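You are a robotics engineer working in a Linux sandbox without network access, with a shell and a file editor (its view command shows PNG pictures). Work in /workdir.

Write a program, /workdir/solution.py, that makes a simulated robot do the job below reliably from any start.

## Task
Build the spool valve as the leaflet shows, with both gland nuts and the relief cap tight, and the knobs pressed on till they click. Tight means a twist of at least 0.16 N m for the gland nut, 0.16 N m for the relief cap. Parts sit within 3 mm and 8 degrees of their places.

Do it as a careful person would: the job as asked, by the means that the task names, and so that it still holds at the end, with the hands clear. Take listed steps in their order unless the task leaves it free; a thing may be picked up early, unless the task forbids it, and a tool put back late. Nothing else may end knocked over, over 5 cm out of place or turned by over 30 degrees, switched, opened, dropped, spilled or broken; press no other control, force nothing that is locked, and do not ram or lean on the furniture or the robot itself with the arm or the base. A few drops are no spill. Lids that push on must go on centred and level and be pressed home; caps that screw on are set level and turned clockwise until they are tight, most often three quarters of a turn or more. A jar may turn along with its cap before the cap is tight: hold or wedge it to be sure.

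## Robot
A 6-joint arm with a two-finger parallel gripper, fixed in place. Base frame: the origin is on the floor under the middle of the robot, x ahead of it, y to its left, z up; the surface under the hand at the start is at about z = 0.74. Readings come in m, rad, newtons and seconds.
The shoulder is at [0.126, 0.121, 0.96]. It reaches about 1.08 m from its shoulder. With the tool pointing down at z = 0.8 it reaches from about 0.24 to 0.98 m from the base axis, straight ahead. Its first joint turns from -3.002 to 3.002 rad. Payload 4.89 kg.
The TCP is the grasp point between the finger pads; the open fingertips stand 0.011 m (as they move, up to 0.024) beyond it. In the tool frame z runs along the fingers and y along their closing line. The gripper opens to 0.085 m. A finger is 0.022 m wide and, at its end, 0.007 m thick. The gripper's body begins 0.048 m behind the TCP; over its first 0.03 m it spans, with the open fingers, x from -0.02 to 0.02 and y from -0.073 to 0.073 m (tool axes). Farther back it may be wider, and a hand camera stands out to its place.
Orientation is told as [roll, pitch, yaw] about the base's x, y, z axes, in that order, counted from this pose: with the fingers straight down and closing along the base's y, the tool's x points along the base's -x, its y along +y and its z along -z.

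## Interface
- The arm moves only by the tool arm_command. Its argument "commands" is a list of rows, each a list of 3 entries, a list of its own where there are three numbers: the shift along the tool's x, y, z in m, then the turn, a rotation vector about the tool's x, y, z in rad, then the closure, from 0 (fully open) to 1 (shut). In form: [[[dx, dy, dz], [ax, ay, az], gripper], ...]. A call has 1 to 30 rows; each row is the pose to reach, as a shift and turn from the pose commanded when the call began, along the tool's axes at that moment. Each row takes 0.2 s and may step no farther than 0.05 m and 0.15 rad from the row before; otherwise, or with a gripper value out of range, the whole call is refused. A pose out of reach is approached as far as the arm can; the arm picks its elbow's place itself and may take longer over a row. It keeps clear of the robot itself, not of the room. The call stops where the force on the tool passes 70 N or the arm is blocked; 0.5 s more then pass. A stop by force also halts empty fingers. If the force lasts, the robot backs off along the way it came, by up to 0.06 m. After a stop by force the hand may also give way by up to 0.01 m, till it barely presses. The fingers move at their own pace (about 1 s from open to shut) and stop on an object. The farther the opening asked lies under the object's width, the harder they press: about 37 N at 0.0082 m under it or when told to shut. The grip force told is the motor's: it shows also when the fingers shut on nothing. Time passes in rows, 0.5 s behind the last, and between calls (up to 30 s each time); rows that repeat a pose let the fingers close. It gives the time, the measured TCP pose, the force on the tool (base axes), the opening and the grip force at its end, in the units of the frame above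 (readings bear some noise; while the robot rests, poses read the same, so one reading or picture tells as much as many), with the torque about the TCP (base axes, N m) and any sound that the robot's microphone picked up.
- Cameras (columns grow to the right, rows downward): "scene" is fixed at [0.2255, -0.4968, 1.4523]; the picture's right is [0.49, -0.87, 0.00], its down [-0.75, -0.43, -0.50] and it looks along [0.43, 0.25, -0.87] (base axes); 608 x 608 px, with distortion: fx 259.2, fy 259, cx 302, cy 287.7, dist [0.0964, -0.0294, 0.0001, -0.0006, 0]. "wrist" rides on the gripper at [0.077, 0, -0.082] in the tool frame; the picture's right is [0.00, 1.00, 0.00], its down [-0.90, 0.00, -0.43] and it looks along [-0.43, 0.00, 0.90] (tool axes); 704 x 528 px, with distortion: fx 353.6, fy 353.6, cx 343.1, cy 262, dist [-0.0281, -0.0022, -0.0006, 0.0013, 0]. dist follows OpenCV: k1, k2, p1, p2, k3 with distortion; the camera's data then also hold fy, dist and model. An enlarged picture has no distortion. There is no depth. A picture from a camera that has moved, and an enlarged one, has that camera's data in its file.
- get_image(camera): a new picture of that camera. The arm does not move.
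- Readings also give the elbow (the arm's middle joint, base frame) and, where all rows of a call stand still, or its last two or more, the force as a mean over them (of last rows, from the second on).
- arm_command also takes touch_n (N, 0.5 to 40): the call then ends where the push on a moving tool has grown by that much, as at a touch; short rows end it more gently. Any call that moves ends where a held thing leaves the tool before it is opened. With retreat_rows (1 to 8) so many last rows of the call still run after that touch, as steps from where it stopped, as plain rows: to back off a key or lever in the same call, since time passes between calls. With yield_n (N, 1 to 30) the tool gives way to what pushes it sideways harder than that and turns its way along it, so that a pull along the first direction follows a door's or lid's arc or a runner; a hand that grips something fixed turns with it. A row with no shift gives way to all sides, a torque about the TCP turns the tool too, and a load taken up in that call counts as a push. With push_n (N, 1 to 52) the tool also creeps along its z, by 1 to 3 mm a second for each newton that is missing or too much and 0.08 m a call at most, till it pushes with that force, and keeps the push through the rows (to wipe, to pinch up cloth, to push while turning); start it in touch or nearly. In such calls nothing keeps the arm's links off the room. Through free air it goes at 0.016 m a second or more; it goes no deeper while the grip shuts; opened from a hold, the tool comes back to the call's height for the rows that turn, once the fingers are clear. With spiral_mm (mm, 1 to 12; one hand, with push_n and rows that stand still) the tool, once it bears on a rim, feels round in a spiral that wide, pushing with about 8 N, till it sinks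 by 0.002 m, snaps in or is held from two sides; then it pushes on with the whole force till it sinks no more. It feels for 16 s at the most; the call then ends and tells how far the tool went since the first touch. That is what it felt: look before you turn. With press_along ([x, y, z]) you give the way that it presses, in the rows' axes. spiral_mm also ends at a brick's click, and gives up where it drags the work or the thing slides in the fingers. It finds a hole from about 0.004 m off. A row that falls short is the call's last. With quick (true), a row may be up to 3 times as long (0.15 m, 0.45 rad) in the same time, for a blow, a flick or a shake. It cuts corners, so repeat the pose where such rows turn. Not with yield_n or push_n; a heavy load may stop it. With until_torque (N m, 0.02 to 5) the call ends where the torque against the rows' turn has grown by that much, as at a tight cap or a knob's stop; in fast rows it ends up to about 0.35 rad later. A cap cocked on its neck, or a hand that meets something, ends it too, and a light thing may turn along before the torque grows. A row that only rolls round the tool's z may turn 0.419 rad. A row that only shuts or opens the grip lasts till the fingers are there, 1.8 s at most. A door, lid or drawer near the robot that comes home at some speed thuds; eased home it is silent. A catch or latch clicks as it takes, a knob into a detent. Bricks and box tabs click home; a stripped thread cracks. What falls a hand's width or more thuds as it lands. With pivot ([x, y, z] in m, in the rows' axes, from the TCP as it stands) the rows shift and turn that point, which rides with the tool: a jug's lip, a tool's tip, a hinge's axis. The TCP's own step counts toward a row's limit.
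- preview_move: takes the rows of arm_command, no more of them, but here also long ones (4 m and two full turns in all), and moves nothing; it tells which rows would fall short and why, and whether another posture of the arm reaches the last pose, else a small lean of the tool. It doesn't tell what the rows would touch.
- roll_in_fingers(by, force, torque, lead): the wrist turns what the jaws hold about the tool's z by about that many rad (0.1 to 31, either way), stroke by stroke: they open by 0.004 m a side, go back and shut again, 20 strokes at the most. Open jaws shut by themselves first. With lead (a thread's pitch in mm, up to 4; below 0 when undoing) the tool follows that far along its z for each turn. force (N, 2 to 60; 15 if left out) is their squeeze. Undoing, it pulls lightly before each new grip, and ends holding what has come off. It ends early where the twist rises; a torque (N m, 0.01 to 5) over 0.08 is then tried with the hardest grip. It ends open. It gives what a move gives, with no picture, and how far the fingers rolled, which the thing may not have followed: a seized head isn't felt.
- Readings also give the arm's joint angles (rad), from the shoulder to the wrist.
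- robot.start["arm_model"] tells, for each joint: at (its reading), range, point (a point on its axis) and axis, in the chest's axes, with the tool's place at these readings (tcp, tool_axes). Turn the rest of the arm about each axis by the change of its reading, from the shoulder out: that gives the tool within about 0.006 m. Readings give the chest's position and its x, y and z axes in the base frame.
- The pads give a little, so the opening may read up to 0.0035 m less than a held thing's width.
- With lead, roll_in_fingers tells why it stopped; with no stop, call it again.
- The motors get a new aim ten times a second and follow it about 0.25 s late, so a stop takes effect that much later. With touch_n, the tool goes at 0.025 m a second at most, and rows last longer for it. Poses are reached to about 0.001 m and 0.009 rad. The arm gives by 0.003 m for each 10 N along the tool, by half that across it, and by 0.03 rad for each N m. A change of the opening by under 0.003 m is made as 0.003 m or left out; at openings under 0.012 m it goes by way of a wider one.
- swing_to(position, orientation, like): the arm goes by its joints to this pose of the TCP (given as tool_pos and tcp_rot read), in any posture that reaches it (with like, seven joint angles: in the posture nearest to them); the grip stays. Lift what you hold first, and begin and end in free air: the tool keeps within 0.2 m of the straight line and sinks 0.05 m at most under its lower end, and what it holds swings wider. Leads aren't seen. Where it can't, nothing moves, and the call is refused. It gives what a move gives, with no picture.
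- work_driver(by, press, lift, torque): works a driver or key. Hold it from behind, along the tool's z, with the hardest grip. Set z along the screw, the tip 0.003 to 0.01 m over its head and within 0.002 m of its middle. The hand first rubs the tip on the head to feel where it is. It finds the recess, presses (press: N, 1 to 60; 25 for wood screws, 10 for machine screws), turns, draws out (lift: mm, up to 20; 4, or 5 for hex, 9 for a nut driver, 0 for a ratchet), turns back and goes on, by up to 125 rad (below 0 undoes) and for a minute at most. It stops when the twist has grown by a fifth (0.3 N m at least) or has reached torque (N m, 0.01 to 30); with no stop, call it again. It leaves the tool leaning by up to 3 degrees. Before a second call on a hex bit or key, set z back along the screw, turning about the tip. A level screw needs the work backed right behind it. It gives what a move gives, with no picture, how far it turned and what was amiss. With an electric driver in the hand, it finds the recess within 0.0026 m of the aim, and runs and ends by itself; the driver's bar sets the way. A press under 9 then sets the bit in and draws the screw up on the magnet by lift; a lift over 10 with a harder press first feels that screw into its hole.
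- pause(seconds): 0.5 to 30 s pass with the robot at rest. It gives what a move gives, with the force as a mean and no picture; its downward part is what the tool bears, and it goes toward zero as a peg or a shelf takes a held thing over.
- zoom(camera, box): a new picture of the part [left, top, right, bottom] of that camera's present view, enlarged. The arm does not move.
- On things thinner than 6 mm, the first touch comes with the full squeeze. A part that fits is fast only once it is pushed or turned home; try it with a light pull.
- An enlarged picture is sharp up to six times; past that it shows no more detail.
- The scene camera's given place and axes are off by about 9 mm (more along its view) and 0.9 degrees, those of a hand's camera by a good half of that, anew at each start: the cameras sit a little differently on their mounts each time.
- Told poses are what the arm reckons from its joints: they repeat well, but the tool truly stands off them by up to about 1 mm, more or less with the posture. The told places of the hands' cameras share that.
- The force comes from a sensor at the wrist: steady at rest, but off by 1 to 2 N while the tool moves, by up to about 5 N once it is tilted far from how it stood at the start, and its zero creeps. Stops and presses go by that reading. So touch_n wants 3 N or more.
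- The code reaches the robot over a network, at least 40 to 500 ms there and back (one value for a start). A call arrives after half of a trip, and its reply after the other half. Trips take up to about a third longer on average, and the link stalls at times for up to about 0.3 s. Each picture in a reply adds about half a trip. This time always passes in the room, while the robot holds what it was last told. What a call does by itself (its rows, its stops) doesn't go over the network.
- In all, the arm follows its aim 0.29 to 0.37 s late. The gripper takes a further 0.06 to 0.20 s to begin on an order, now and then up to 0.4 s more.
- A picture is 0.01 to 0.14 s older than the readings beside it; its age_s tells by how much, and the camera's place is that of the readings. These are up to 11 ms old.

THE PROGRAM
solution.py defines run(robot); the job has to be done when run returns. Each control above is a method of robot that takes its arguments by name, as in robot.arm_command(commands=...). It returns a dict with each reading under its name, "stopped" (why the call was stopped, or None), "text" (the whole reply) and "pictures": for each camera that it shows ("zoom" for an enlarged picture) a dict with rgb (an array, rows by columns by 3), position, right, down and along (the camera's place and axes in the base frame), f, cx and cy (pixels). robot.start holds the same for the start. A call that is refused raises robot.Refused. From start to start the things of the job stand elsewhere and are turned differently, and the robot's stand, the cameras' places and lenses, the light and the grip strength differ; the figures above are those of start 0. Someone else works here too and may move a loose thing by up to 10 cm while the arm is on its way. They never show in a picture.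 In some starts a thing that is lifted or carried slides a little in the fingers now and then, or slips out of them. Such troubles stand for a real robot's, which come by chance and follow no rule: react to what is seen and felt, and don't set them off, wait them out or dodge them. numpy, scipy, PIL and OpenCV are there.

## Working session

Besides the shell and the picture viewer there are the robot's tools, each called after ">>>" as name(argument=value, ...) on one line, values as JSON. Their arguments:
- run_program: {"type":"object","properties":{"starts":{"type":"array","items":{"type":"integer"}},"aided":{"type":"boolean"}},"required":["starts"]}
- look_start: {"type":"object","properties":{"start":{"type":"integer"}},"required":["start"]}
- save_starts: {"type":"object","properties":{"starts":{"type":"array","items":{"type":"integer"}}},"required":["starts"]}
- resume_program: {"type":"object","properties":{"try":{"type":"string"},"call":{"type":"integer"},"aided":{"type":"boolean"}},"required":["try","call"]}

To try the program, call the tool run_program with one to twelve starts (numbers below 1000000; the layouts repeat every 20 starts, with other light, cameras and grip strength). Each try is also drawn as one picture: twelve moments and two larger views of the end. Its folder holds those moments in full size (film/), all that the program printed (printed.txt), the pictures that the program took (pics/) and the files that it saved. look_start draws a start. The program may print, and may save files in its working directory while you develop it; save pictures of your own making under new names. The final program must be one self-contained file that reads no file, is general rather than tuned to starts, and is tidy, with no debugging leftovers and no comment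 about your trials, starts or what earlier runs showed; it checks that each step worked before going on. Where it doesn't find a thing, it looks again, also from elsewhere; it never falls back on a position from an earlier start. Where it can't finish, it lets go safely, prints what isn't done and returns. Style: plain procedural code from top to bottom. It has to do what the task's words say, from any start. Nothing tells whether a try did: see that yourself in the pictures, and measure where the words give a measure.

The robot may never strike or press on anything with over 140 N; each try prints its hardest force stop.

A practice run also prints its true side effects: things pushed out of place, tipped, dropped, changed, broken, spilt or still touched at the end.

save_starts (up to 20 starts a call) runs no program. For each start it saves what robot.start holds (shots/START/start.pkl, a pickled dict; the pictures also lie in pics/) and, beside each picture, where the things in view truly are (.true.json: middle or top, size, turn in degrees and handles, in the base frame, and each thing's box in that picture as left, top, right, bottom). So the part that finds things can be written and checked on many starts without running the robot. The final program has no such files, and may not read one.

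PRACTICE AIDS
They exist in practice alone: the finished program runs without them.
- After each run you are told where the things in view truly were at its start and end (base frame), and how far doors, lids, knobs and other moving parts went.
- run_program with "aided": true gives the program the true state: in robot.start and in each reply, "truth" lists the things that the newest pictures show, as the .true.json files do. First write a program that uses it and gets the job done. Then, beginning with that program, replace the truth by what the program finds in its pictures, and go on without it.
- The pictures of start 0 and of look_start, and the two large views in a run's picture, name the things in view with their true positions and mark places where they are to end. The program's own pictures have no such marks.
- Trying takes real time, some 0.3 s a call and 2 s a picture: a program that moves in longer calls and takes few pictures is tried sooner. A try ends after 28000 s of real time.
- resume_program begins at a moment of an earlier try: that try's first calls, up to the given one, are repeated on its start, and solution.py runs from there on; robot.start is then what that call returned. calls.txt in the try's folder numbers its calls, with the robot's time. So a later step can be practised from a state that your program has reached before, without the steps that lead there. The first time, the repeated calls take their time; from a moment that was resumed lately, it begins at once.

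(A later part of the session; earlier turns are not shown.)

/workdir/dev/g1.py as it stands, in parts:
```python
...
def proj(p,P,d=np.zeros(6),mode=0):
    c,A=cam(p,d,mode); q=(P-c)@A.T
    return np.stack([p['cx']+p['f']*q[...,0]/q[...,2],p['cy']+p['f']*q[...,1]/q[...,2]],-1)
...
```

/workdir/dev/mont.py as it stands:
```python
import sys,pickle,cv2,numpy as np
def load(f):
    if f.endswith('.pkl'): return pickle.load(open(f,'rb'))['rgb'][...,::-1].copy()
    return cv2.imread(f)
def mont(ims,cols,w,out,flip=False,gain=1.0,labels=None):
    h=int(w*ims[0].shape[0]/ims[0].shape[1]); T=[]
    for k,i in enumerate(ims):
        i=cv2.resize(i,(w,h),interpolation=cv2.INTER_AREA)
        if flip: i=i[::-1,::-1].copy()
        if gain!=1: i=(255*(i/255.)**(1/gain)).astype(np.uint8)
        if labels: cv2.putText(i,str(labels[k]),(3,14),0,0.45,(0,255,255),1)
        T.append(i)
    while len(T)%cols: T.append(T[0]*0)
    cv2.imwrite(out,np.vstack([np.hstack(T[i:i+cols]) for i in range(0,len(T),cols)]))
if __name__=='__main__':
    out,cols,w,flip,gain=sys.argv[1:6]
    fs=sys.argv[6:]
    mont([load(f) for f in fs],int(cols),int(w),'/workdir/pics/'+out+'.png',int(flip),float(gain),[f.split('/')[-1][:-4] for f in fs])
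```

View /workdir/pics/scenes_a.png

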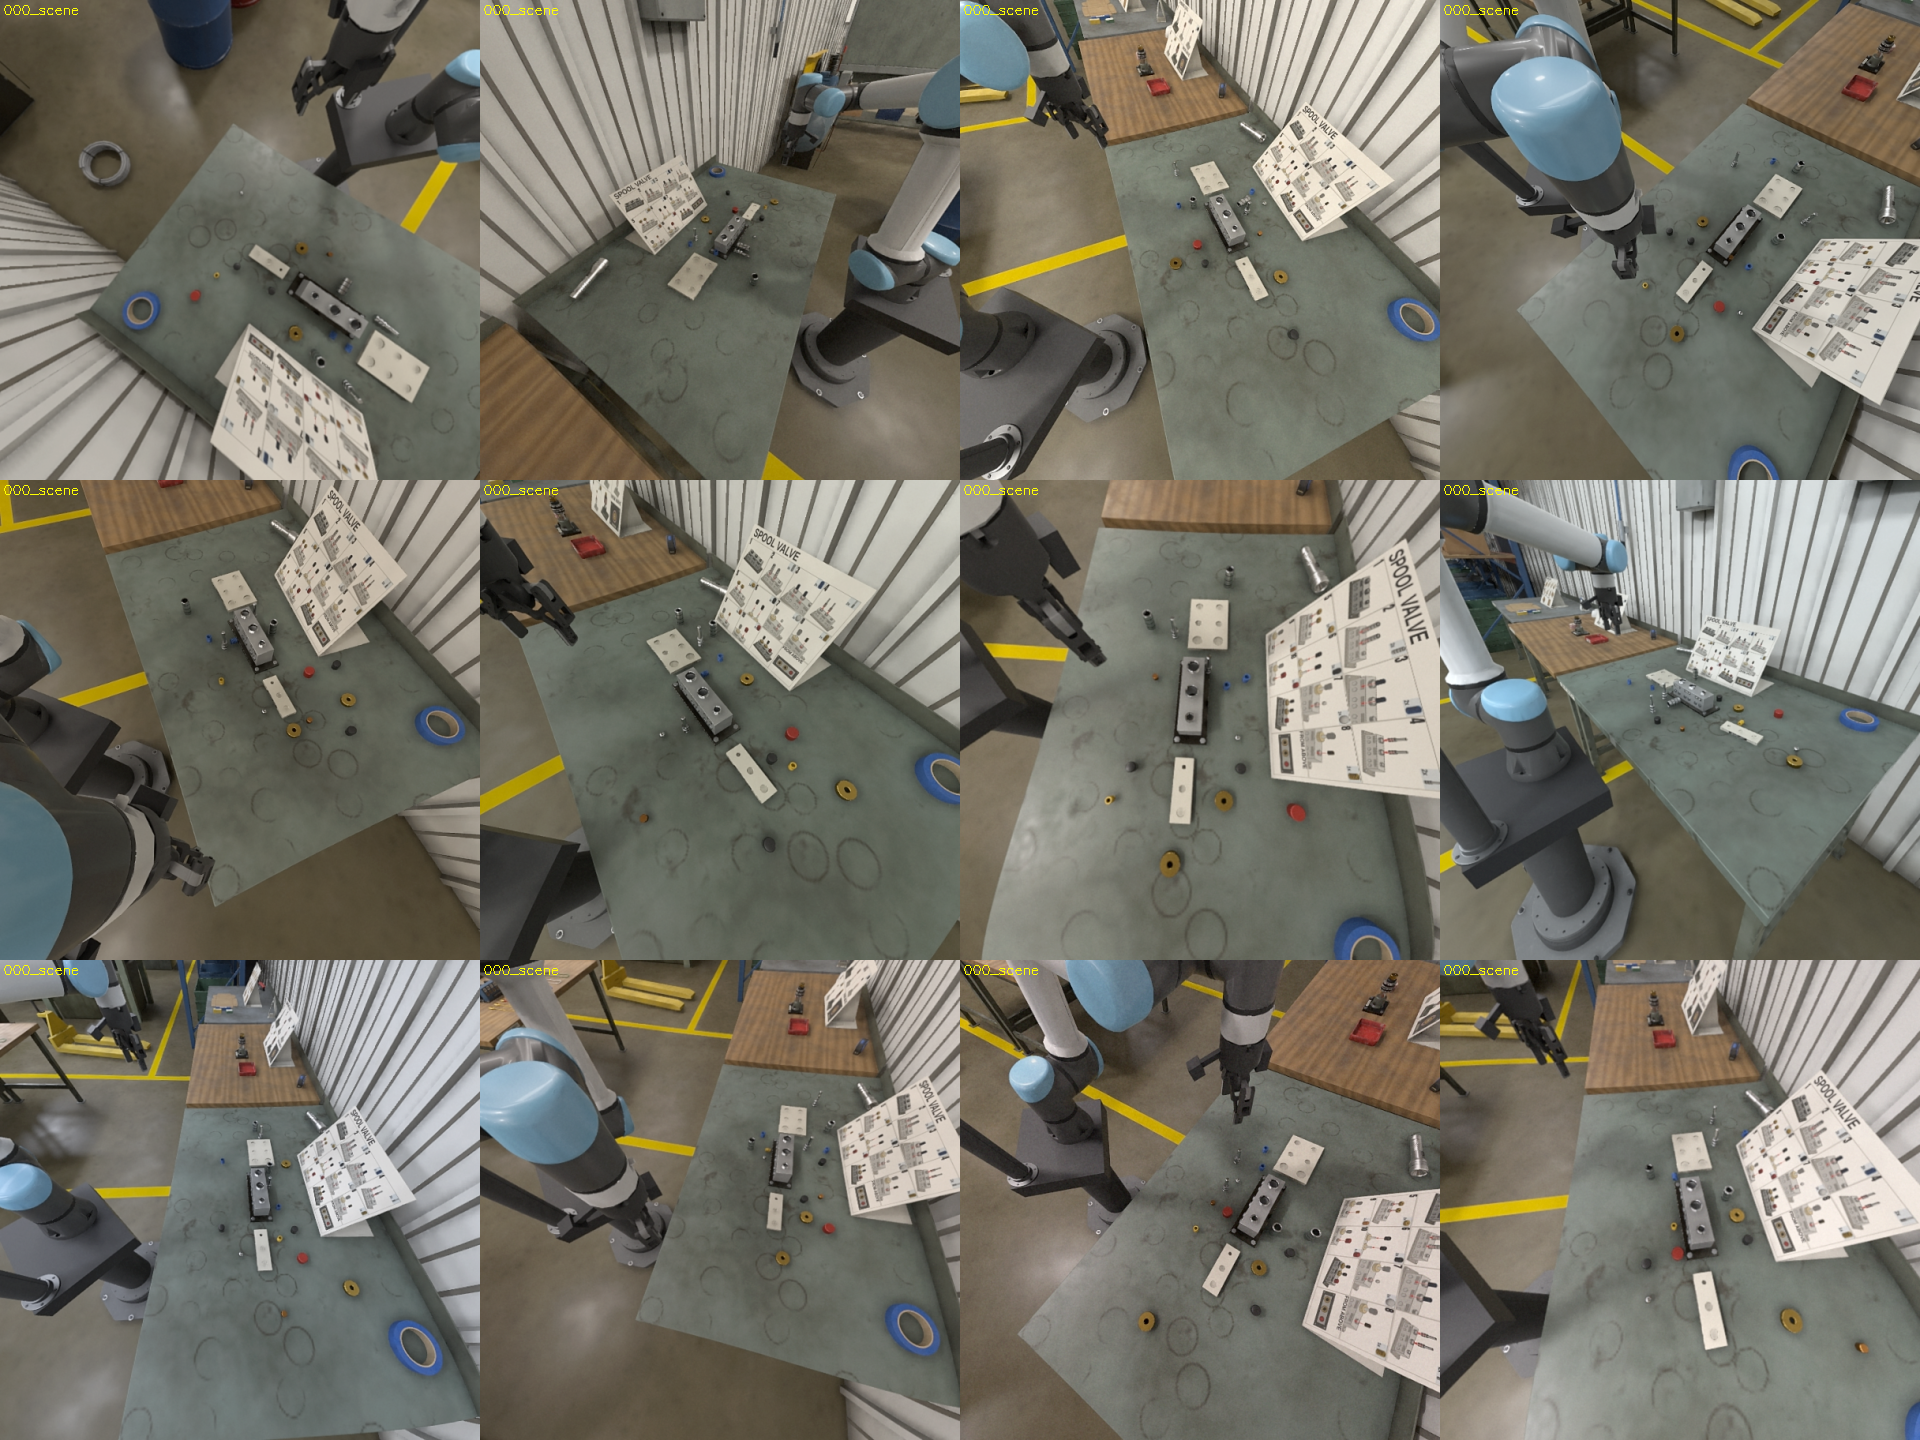

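```bash
cd /workdir/dev; cat > h1.py <<'E'
from g1 import *
import glob,json
d,N=pickle.load(open('cal1.pkl','rb'))
a=(N[2]-N[0]);a/=np.linalg.norm(a);b=np.cross([0,0,1],a)
T=[]
for s,z in ((0,.807),(6,.807),(8,.748)):
    p=pickle.load(open(f'../runs/005_start0/v{s}.pkl','rb'))
    X,Y=np.meshgrid(np.arange(-140,140,.25),np.arange(50,-50,-.25))
    P=N[1]+X[...,None]*a/1e3+Y[...,None]*b/1e3;P[...,2]=z
    uv=proj(p,P,d).astype(np.float32)
    im=cv2.remap(p['rgb'][...,::-1],uv[...,0],uv[...,1],cv2.INTER_LINEAR).copy()
    for x in range(-140,140,10): cv2.line(im,(int((x+140)*4),0),(int((x+140)*4),14 if x%50 else 30),(0,255,255),1)
    for y in range(-50,50,10): cv2.line(im,(0,int((50-y)*4)),(14 if y else 30,int((50-y)*4)),(0,255,255),1)
    T.append(im)
cv2.imwrite('../pics/t.png',np.vstack(T))
for s in range(20):
    S=pickle.load(open(f'../shots/{s}/start.pkl','rb'));p=S['pictures']['scene']
    g=p['position']+p['along']*(0.74-p['position'][2])/p['along'][2]
    t=json.load(open(f'../shots/{s}/pics/000_scene.true.json'))['things']
    print(s,p['position'].round(2),g[:2].round(2),np.mean([x['centre'][:2] for x in t],0).round(2),len(t),S['tool_pos'],np.median([x['foot_top_z'][0] for x in t]))
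E
python3 h1.py
```

```text
0 [ 0.23 -0.5   1.45] [ 0.58 -0.3 ] [ 0.6  -0.43] 14 [0.5494, -0.1127, 1.1083] 0.74
1 [ 0.4  -0.65  1.45] [ 0.29 -0.63] [ 0.58 -0.47] 13 [0.1341, -0.434, 1.0917] 0.74
2 [0.4  0.64 1.45] [0.76 0.02] [ 0.67 -0.02] 15 [0.5589, -0.2908, 1.0305] 0.74
3 [ 0.23 -0.5   1.45] [ 0.62 -0.31] [ 0.67 -0.41] 13 [0.5601, -0.0265, 1.0956] 0.74
4 [ 0.4  -0.64  1.45] [ 0.43 -0.3 ] [ 0.62 -0.39] 15 [0.3271, -0.5006, 1.0731] 0.74
5 [ 0.05 -0.65  1.45] [ 0.35 -0.53] [ 0.53 -0.56] 14 [0.0009, -0.5608, 1.0801] 0.74
6 [ 0.23 -0.5   1.29] [ 0.56 -0.44] [ 0.56 -0.45] 15 [0.4732, -0.1415, 1.0175] 0.74
7 [ 0.4  -0.65  1.29] [ 0.52 -0.51] [ 0.5  -0.54] 16 [0.3899, -0.396, 1.0134] 0.74
8 [ 0.06 -0.64  1.29] [0.61 0.06] [ 0.65 -0.  ] 15 [0.454, 0.2954, 1.0368] 0.74
9 [ 0.23 -0.64  1.45] [ 0.59 -0.3 ] [ 0.61 -0.46] 14 [0.5417, 0.1499, 1.113] 0.74
10 [ 0.22 -0.64  1.45] [ 0.43 -0.32] [ 0.76 -0.42] 14 [0.1678, -0.444, 1.051] 0.74
11 [ 0.4  -0.64  1.45] [ 0.48 -0.31] [ 0.6  -0.44] 15 [0.5524, -0.2838, 1.0773] 0.74
12 [ 0.41 -0.5   1.29] [ 0.67 -0.3 ] [ 0.66 -0.43] 14 [0.6315, 0.0826, 1.0091] 0.74
13 [ 0.4  -0.65  1.45] [ 0.18 -0.46] [ 0.56 -0.44] 13 [0.1104, -0.55, 1.1086] 0.74
14 [0.23 0.65 1.3 ] [0.92 0.34] [0.74 0.22] 16 [0.5489, 0.1184, 1.0206] 0.74
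15 [ 0.05 -0.64  1.45] [ 0.27 -0.26] [ 0.55 -0.4 ] 15 [0.5185, -0.2105, 1.08] 0.74
16 [ 0.23 -0.65  1.45] [ 0.57 -0.37] [ 0.64 -0.52] 15 [0.5926, -0.2499, 1.0595] 0.74
17 [ 0.06 -0.65  1.29] [ 0.56 -0.35] [ 0.57 -0.49] 14 [0.5134, -0.1064, 1.0726] 0.74
18 [ 0.23 -0.5   1.45] [ 0.64 -0.27] [ 0.57 -0.47] 14 [0.5606, 0.0019, 1.0802] 0.74
19 [0.4  0.49 1.3 ] [ 0.7  -0.54] [ 0.56 -0.45] 14 [0.127, -0.4178, 1.0449] 0.74
```

View /workdir/pics/t.png

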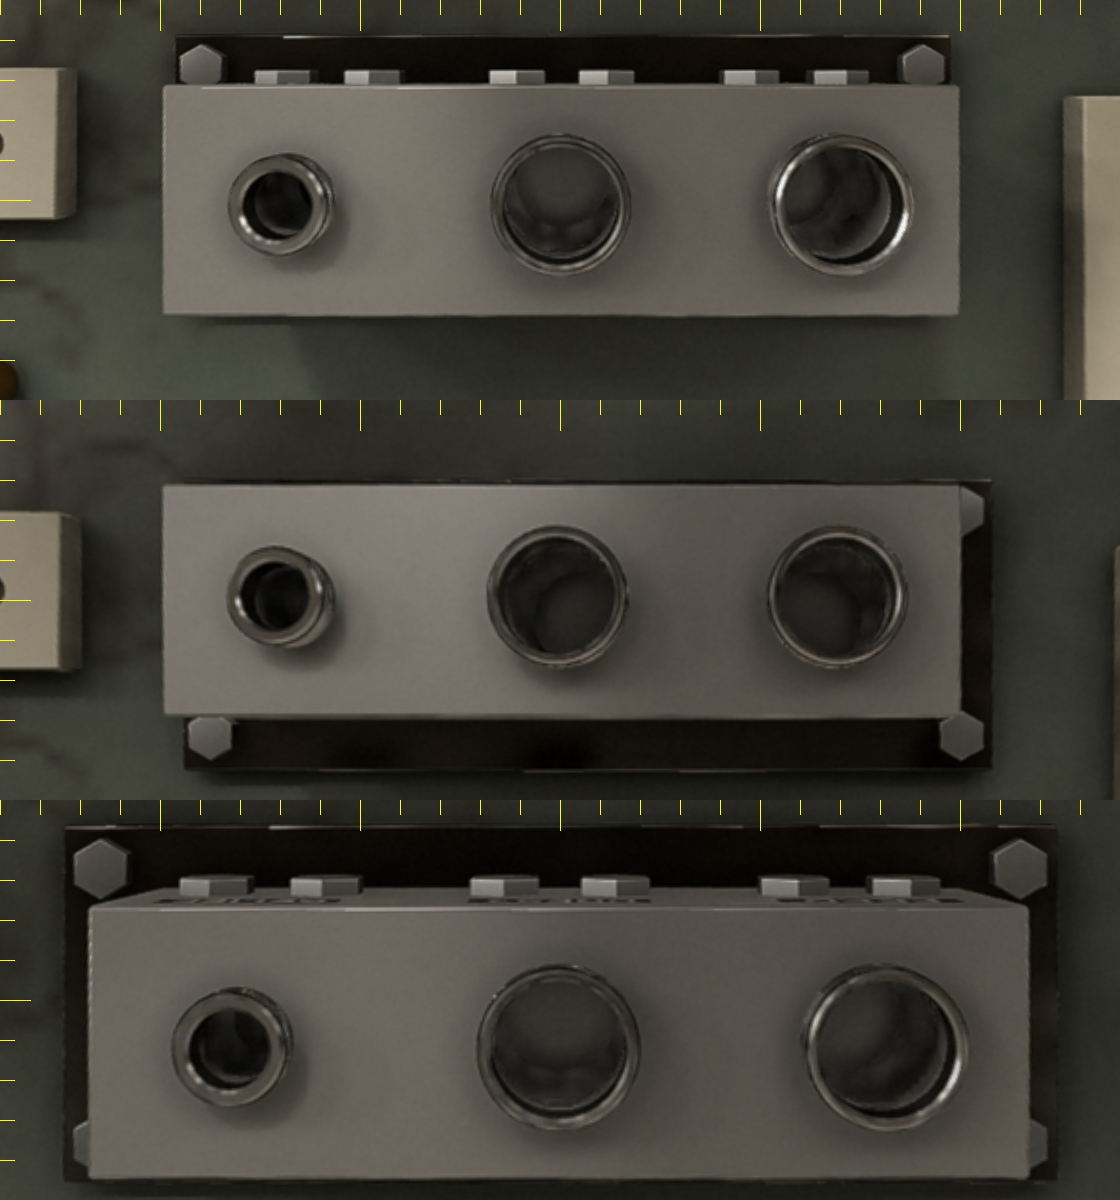

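```bash
mkdir -p /workdir/src; cd /workdir/src; cat > a_head.py <<'E'
"""Builds the spool valve of the leaflet with the arm and its wrist camera.

The program finds the bolted block, calibrates the wrist camera on it, surveys
the bench and then mounts the parts in the leaflet's order. Parts are found by
fitting their outlines to the edges in enlarged pictures. A part that lies or
is far away is first stood up on a free spot and then taken from above.

Lengths are in metres unless a name or a comment says otherwise.
"""
from types import SimpleNamespace as Record

import cv2
import numpy as np
from scipy.ndimage import map_coordinates
from scipy.optimize import least_squares
from scipy.spatial.transform import Rotation

MM = 0.001
UP = np.array([0.0, 0.0, 1.0])

# The arm and the hand.
SHOULDER = np.array([0.06, 0.0, 0.96])
UPPER_ARM, FOREARM, WRIST_LINK, SIDE_OFFSET, HAND_LENGTH = 0.425, 0.392, 0.1, 0.134, 0.242
ROLL_LIMIT = 2.95
FULL_GAP = 0.0852

# The wrist camera as told: place and axes (right, down, along) in the tool frame.
CAMERA_PLACE = np.array([0.077, 0.0, -0.082])
CAMERA_AXES = np.array([[0.0, 1.0, 0.0], [-0.9031, 0.0, -0.4294], [-0.4294, 0.0, 0.9031]])
FINGER_ROW = 292

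# The block. Heights count from the bench; the first two necks take the spools.
BLOCK_HALF, PLATE_HALF = (0.0995, 0.029), (0.124, 0.044)
BLOCK_TOP, NECK_TOP = 0.067, 0.077
NECK_PLACES = (0.068, 0.0, -0.068)
WIDE_NECK = ((14.25, -0.9), (15.15, 0.0), (15.8, 0.0), (16.6, -0.8))
NARROW_NECK = ((8.3, -0.9), (9.2, 0.0), (10.8, 0.0), (11.6, -0.8))

arm = Record()
world = Record()


class Stuck(Exception):
    """The job cannot go on."""


def unit(vector):
    return vector / np.linalg.norm(vector, axis=-1, keepdims=True)


def heading(angle):
    return np.array([np.cos(angle), np.sin(angle), 0.0])


def turned(rotation_vector):
    return Rotation.from_rotvec(rotation_vector).as_matrix()


def angle_between(a, b):
    return float(np.arccos(np.clip(unit(a) @ unit(b), -1, 1)))


def flat_distance(a, b):
    return float(np.hypot(a[0] - b[0], a[1] - b[1]))


E
cat > b_arm.py <<'E'
# ---------------------------------------------------------------- moving the arm

def attitude(yaw, lean=0.0):
    """Tool axes for a yaw; a positive lean tips the fingers along the yaw, camera on top."""
    return turned(yaw * UP) @ turned([0.0, -lean, 0.0]) @ np.diag([-1.0, 1.0, -1.0])


def wrist_axes(place, tool_z):
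    """The arm's plane (its outward and sideward axes) and the wrist link's direction."""
    wrist = place - HAND_LENGTH * tool_z - SHOULDER
    swing = np.arctan2(wrist[1], wrist[0]) - np.arcsin(min(1.0, SIDE_OFFSET / np.hypot(*wrist[:2])))
    outward, sideward = heading(swing), heading(swing + np.pi / 2)
    return outward, sideward, unit(np.cross(tool_z, sideward))


def wrist_roll(place, axes):
    link = wrist_axes(place, axes[:, 2])[2]
    return float(np.arctan2(np.cross(-link, axes[:, 0]) @ axes[:, 2], -link @ axes[:, 0]))


def arm_points(place, axes):
    """Middles of the wrist's joints and the forearm, or None if the pose is out of reach."""
    outward, sideward, link = wrist_axes(place, axes[:, 2])
    wrist = place - HAND_LENGTH * axes[:, 2]
    bend = wrist - WRIST_LINK * link
    reach = bend - SIDE_OFFSET * sideward - SHOULDER
    span = np.linalg.norm(reach)
    if not 0.25 < span < UPPER_ARM + FOREARM - 0.008 or reach @ outward < 0.16:
        return None
    if abs(wrist_roll(place, axes)) > ROLL_LIMIT or abs(axes[:, 2] @ sideward) > 0.9:
        return None
    foot = (span ** 2 + UPPER_ARM ** 2 - FOREARM ** 2) / (2 * span)
    elbow = SHOULDER + unit(reach) * foot + np.cross(unit(reach), sideward) * np.sqrt(UPPER_ARM ** 2 - foot ** 2)
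    end = SHOULDER + reach
    return np.array([wrist + 0.1 * axes[:, 2], wrist + 0.05 * axes[:, 2], wrist, bend, (bend + end) / 2, end,
                     (3 * end + elbow) / 4, (end + elbow) / 2])


def tip_reach(gap):
    """How far the fingertips stand beyond the TCP at this opening."""
    return np.sqrt(0.0575 ** 2 - (gap / 2 - 0.0057) ** 2) - 0.033


def measured_place():
    return np.array(arm.reading["tool_pos"]) - arm.bias


def measured_axes():
    return Rotation.from_euler("xyz", arm.reading["tcp_rot"]).as_matrix() @ attitude(0.0)


def trust_reading():
    arm.place, arm.axes = measured_place(), measured_axes()


def send(poses, **options):
    """Run rows given as base-frame poses; tell whether the arm got through all of them."""
    closure = float(np.clip(1 - arm.gap / FULL_GAP, 0, 1))
    rows = [[(arm.axes.T @ (place - arm.place)).tolist(),
             Rotation.from_matrix(arm.axes.T @ axes).as_rotvec().tolist(), closure] for place, axes in poses]
    arm.reading = arm.robot.arm_command(commands=rows, **options)
    arm.heard = arm.reading.get("heard") or ""
    if arm.reading["stopped"] or "out of reach" in arm.reading["text"]:
        trust_reading()
        return False
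    arm.place, arm.axes = poses[-1]
    return True


def path(start, end, step=0.045, turn=0.13):
    """Poses from start to end that swing round the base and keep the wrist's roll in its range."""
    (p0, r0), (p1, r1) = start, end
    roll0, roll1 = wrist_roll(p0, r0), wrist_roll(p1, r1)
    radii = [flat_distance(p, SHOULDER) for p in (p0, p1)]
    bearings = [np.arctan2(p[1], p[0] - SHOULDER[0]) for p in (p0, p1)]
    swing = abs(bearings[1] - bearings[0])
    length = np.linalg.norm([swing * max(radii), radii[1] - radii[0], p1[2] - p0[2]])
    count = max(1, int(np.ceil(length / step)))
    while True:
        poses = []
        for s in np.arange(1, count + 1) / count:
            place = SHOULDER + np.interp(s, (0, 1), radii) * heading(np.interp(s, (0, 1), bearings))
            place[2] = p0[2] + s * (p1[2] - p0[2])
            z = unit(r0[:, 2] + s * (r1[:, 2] - r0[:, 2]))
            x = turned(z * (roll0 + s * (roll1 - roll0))) @ -wrist_axes(place, z)[2]
            poses.append((place, np.column_stack([x, np.cross(z, x), z])))
        chain = Rotation.from_matrix([r0] + [axes for _, axes in poses])
        largest = (chain[:-1].inv() * chain[1:]).magnitude().max()
        if largest <= turn:
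            return poses
        count = int(np.ceil(count * largest / turn))


def follow(poses):
    """Run a path through free air and come to rest at its end."""
    poses = poses + poses[-1:]
    for first in range(0, len(poses), 18):
        if not send(poses[first:first + 18]):
            return False
    trust_reading()
    return True


def shift(offset, step=0.04, **options):
    """Move straight by an offset, keeping the tool's attitude."""
    count = int(np.clip(np.ceil(np.linalg.norm(offset) / step), 1, 28))
    poses = [(arm.place + offset * (i + 1) / count, arm.axes) for i in range(count)]
    axes, place = arm.axes, arm.place
    done = send(poses + poses[-1:], **options)
    if not done:
        way = unit(offset)
        arm.place, arm.axes = place + way * (way @ (arm.place - place)), axes
    return done


def set_gap(gap):
    """Drive the fingers to an opening and tell the opening reached."""
    arm.gap = gap
    send([(arm.place, arm.axes)] * 2)
    return arm.reading["finger_gap"]


E
cat > build.sh <<'E'
#!/bin/bash
# usage: build.sh [experiment]
cd /workdir/src; cat [a-z]_*.py > ../dev/core.py
if [ -n "$1" ]; then cat ../dev/core.py ../dev/$1.py > ../solution.py; else cp ../dev/core.py ../solution.py; fi
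E
chmod +x build.sh
cat > ../dev/f1.py <<'E'
import pickle
def B(t=''):
    r=arm.reading; print(t,r['clock'],r['tool_pos'],r['tcp_rot'],'F',r['contact_force'],r['finger_gap'],(r['stopped'] or '')[:60],r['joint angles'])
def run(robot):
    arm.robot=robot; arm.reading=robot.start; arm.bias=np.zeros(3); arm.gap=FULL_GAP; trust_reading()
    sc=robot.start['pictures']['scene']; c=sc['position']
    p=np.array([0.62,-0.42,0.98])
    for k,yaw in enumerate((-0.8,0.77)):
        print(follow(path((arm.place,arm.axes),(p,attitude(yaw))))); B('a'); print(wrist_roll(arm.place,arm.axes))
        d=p+[0,0,0.07]-c; u=sc['cx']+sc['f']*(d@sc['right'])/(d@sc['along']); v=sc['cy']+sc['f']*(d@sc['down'])/(d@sc['along'])
        r=robot.zoom(camera='scene',box=[int(max(0,u-130)),int(max(0,v-130)),int(min(607,u+130)),int(min(607,v+130))])
        pickle.dump(dict(r['pictures']['zoom'],place=arm.place,axes=arm.axes),open(f'hand{k}.pkl','wb'))
    for az,rad,z in ((-0.6,0.0,0.25),(0.5,0,0.25),(-0.6,0.08,0.12),(0.5,0.08,0.12)):
        a=np.arctan2(c[1],c[0]-0.06)-az; r=flat_distance(c,SHOULDER)+rad-0.05
        q=SHOULDER+r*heading(a); q[2]=c[2]-z
        print(follow(path((arm.place,arm.axes),(q,attitude(a))))); B('b')
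E
./build.sh f1
```

```text
(no output)
```

>>> run_program(starts=[17])

```text
start 17: the program ran to its end; ended at 21 s after 8 calls; force stops 0; side effects: none; picture: runs/015_start17/film.png
truly, at the start (base frame, m): valve sleeve middle [0.68, -0.55, 0.768], turned -108.0 degrees; spool spring middle [0.913, -0.435, 0.751], turned -93.0 degrees; stemmed spool middle [0.764, -0.518, 0.779], turned -14.0 degrees; valve sleeve middle [0.577, -0.377, 0.768], turned -146.0 degrees; spool spring middle [0.873, -0.399, 0.751], turned 3.0 degrees; stemmed spool middle [0.697, -0.156, 0.779], turned 94.0 degrees; steel ball middle [0.401, -0.521, 0.748], turned -125.0 degrees; relief spring middle [0.354, -0.512, 0.75], turned -8.0 degrees; bronze plunger middle [0.425, -0.47, 0.748], turned -105.0 degrees; gland nut middle [0.395, -0.412, 0.747], turned -7.0 degrees; spool knob middle [0.286, -0.748, 0.753], turned -28.0 degrees; gland nut middle [0.529, -0.801, 0.747], turned 30.0 degrees; spool knob middle [0.582, -0.617, 0.753], turned -81.0 degrees; relief cap middle [0.444, -0.369, 0.752], turned -42.0 degrees
truly, at the end (base frame, m): valve sleeve middle [0.68, -0.55, 0.768], turned -108.0 degrees; spool spring middle [0.913, -0.435, 0.751], turned -93.0 degrees; stemmed spool middle [0.764, -0.518, 0.779], turned -14.0 degrees; valve sleeve middle [0.577, -0.377, 0.768], turned -146.0 degrees; spool spring middle [0.873, -0.399, 0.751], turned 3.0 degrees; stemmed spool middle [0.697, -0.156, 0.779], turned 94.0 degrees; steel ball middle [0.401, -0.521, 0.748], turned -125.0 degrees; relief spring middle [0.354, -0.512, 0.75], turned -8.0 degrees; bronze plunger middle [0.425, -0.47, 0.748], turned -105.0 degrees; gland nut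 middle [0.395, -0.412, 0.747], turned -7.0 degrees; spool knob middle [0.286, -0.748, 0.753], turned -28.0 degrees; gland nut middle [0.529, -0.801, 0.747], turned 30.0 degrees; spool knob middle [0.582, -0.617, 0.753], turned -81.0 degrees; relief cap middle [0.444, -0.369, 0.752], turned -42.0 degrees
True
a 2.9 [0.6195, -0.4204, 0.9804] [-0.002, 0.004, -0.797] F [0.4, 0.4, -0.1] 0.0851  [-0.836, 0.517, 0.0, 1.328, 1.843, 1.573, -0.038]
-0.03928936741363242
True
a 6.6 [0.6202, -0.4198, 0.9801] [-0.003, -0.002, 0.768] F [-0.1, -0.4, -0.3] 0.0851  [-0.836, 0.515, 0.0, 1.335, 1.854, 1.569, -1.604]
-1.6044409383483345
True
b 10.7 [0.395, -0.4918, 1.0438] [0.0, -0.004, -0.97] F [0.6, -0.3, -0.3] 0.0851  [-1.201, 0.23, 0.0, 1.567, 1.801, 1.569, -0.23]
False
b 13.8 [-0.0419, -0.5842, 1.0455] [0.004, 0.002, -1.745] F [0.4, -0.4, -0.4] 0.0851  [-1.972, 0.227, 0.0, 1.566, 1.791, 1.567, -0.227]
True
b 17.5 [0.4406, -0.5588, 1.1715] [-0.007, 0.005, -0.974] F [-0.2, -0.3, 0.0] 0.0851  [-1.169, 0.433, 0.0, 0.963, 1.393, 1.58, -0.195]
False
b 20.6 [-0.037, -0.6678, 1.1727] [-0.002, 0.0, -1.712] F [0.2, -0.7, -0.3] 0.0851  [-1.915, 0.426, 0.0, 0.972, 1.396, 1.573, -0.202]
```

```bash
cd /workdir; cut -c1-400 runs/015_start17/calls.txt; python3 dev/mont.py t 2 704 0 1.6 runs/015_start17/hand*.pkl
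```

```text
1 2.9 s arm_command
2 3.0 s zoom
3 6.6 s arm_command
4 6.8 s zoom
5 10.7 s arm_command
6 13.8 s arm_command
7 17.5 s arm_command
8 20.6 s arm_command
```

View /workdir/pics/t.png

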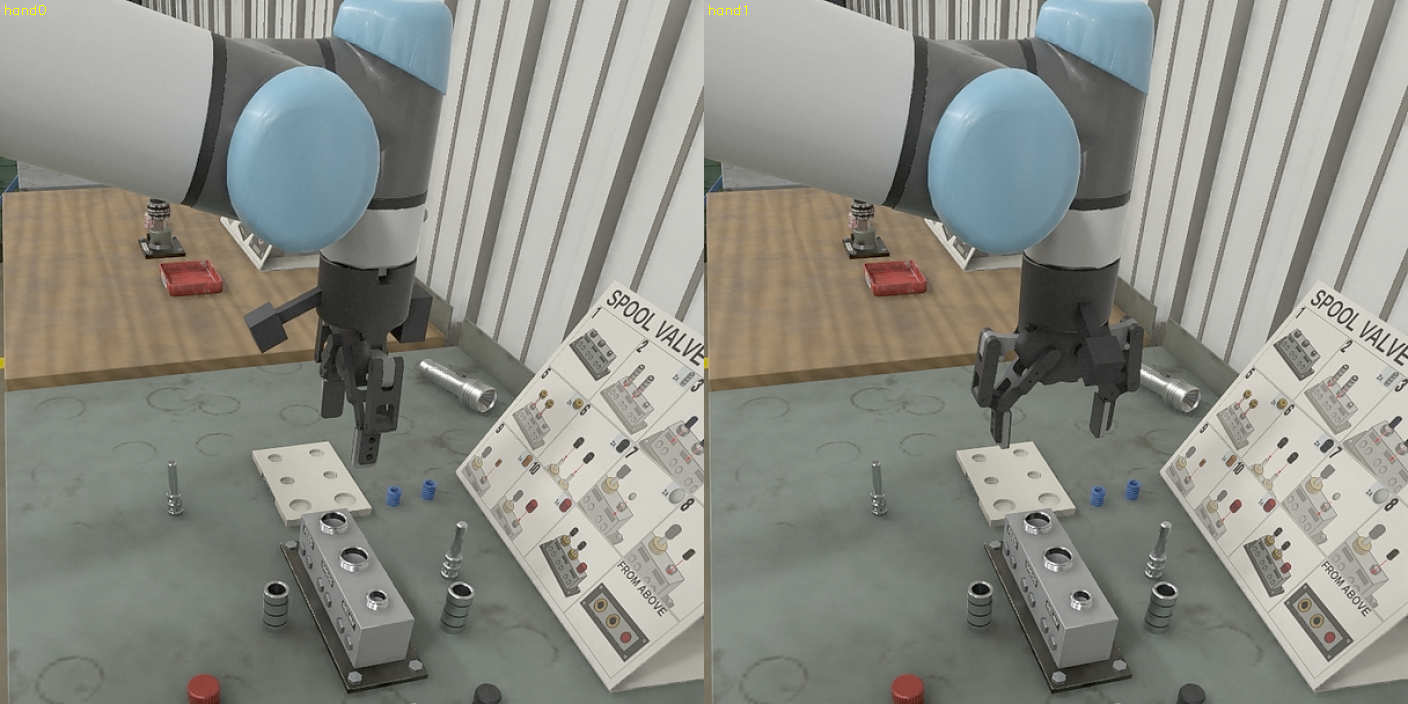

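View /workdir/runs/015_start17/film.png

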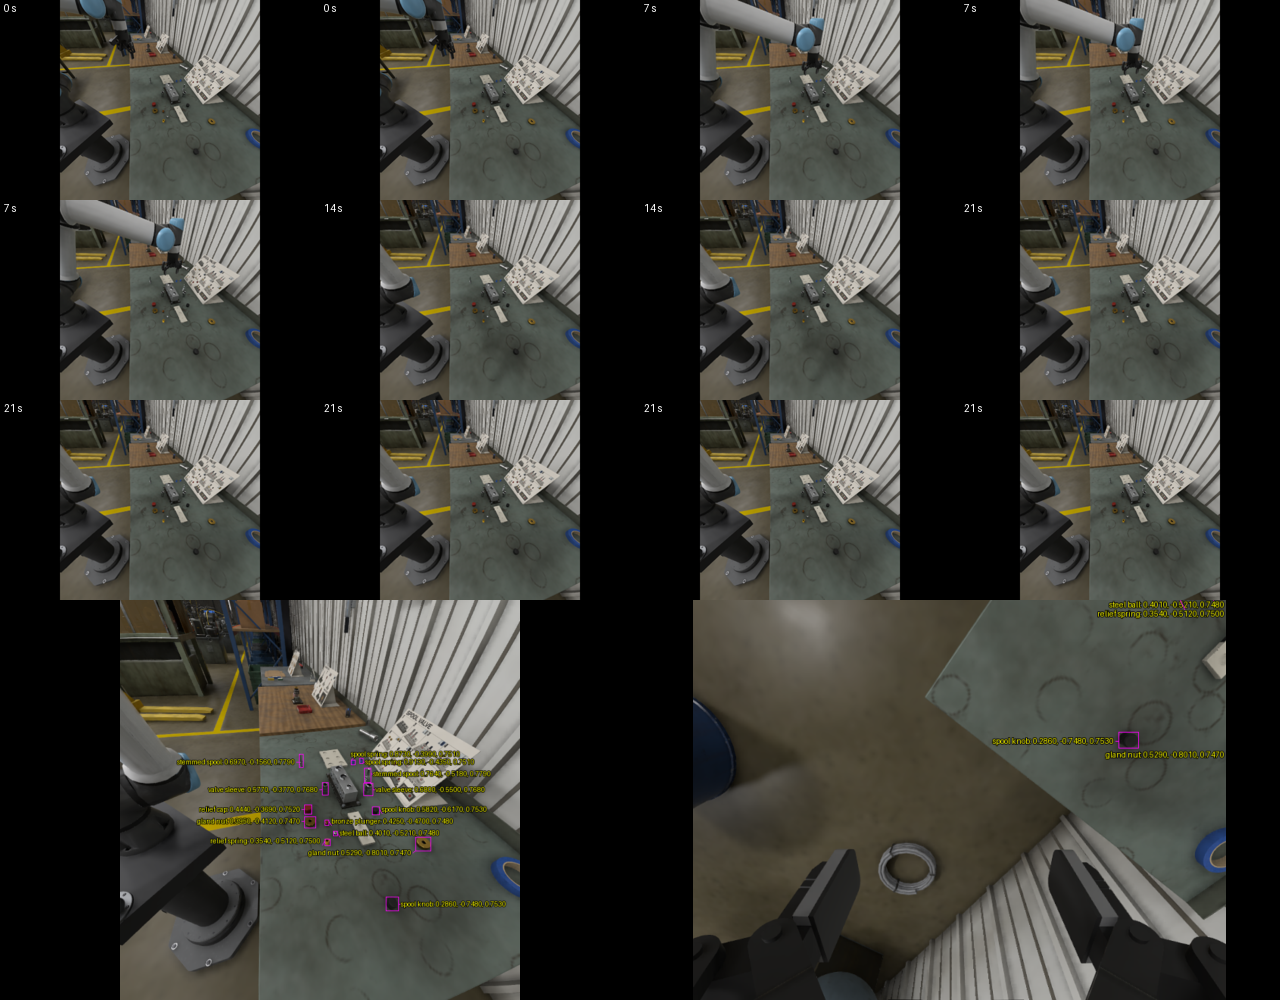

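```bash
cd /workdir/dev; cat > h2.py <<'E'
from core import *
import pickle
T=[]
for k in (0,1):
    p=pickle.load(open(f'../runs/015_start17/hand{k}.pkl','rb'))
    def pr(P):
        d=p['place']+p['axes']@np.array(P)-p['position']; return np.array([p['cx']+p['f']*(d@p['right'])/(d@p['along']),p['cy']+p['f']*(d@p['down'])/(d@p['along'])])
    im=(255*(p['rgb'][...,::-1]/255.)**(1/2.2)).astype(np.uint8)
    x0,y0,s=220,220,3.4
    im=cv2.resize(im[y0:y0+270,x0:x0+250],None,fx=s,fy=s,interpolation=cv2.INTER_CUBIC)
    tips=(pr([0,0.046,0.011])+pr([0,-0.046,0.011]))/2
    off=np.array([(349,441),(348,439)][k])-tips; print(off)
    for a in np.arange(-0.1,0.101,0.01):
        for z in np.arange(-0.16,0.021,0.01):
            u=(pr([a,0,z] if k==0 else [0,a,z])+off-(x0,y0))*s
            big=abs(round(a*100))%5==0 and abs(round(z*100))%5==0
            cv2.circle(im,tuple(int(v) for v in u),4 if big else 1,(0,0,255) if big else (0,255,255),-1)
    T.append(im)
cv2.imwrite('../pics/t.png',np.hstack(T))
E
python3 h2.py
```

```text
[46.49418085 75.3869163 ]
[46.88198386 74.53518728]
```

View /workdir/pics/t.png

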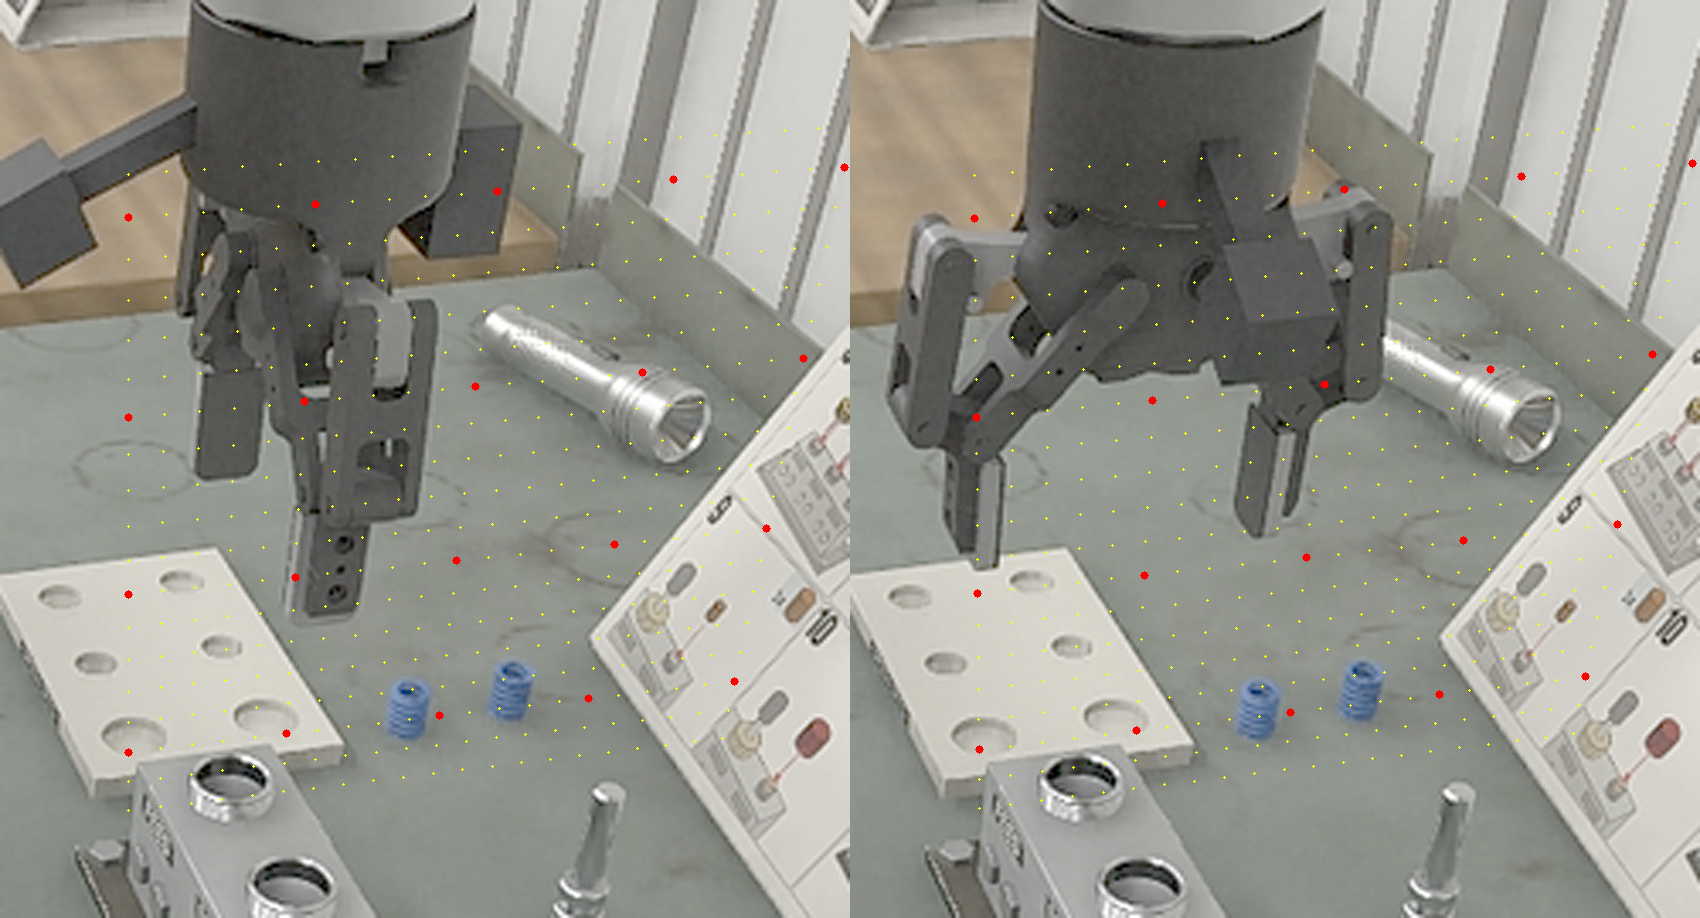

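```bash
cd /workdir/dev; sed -i 's/(349,441),(348,439)/(300,381),(300,381)/; s/x0,y0,s=220,220,3.4/x0,y0,s=195,200,3/; s/y0+270,x0:x0+250/y0+215,x0:x0+210/' h2.py; python3 h2.py
```

```text
[-2.50581915 15.3869163 ]
[-1.11801614 16.53518728]
```

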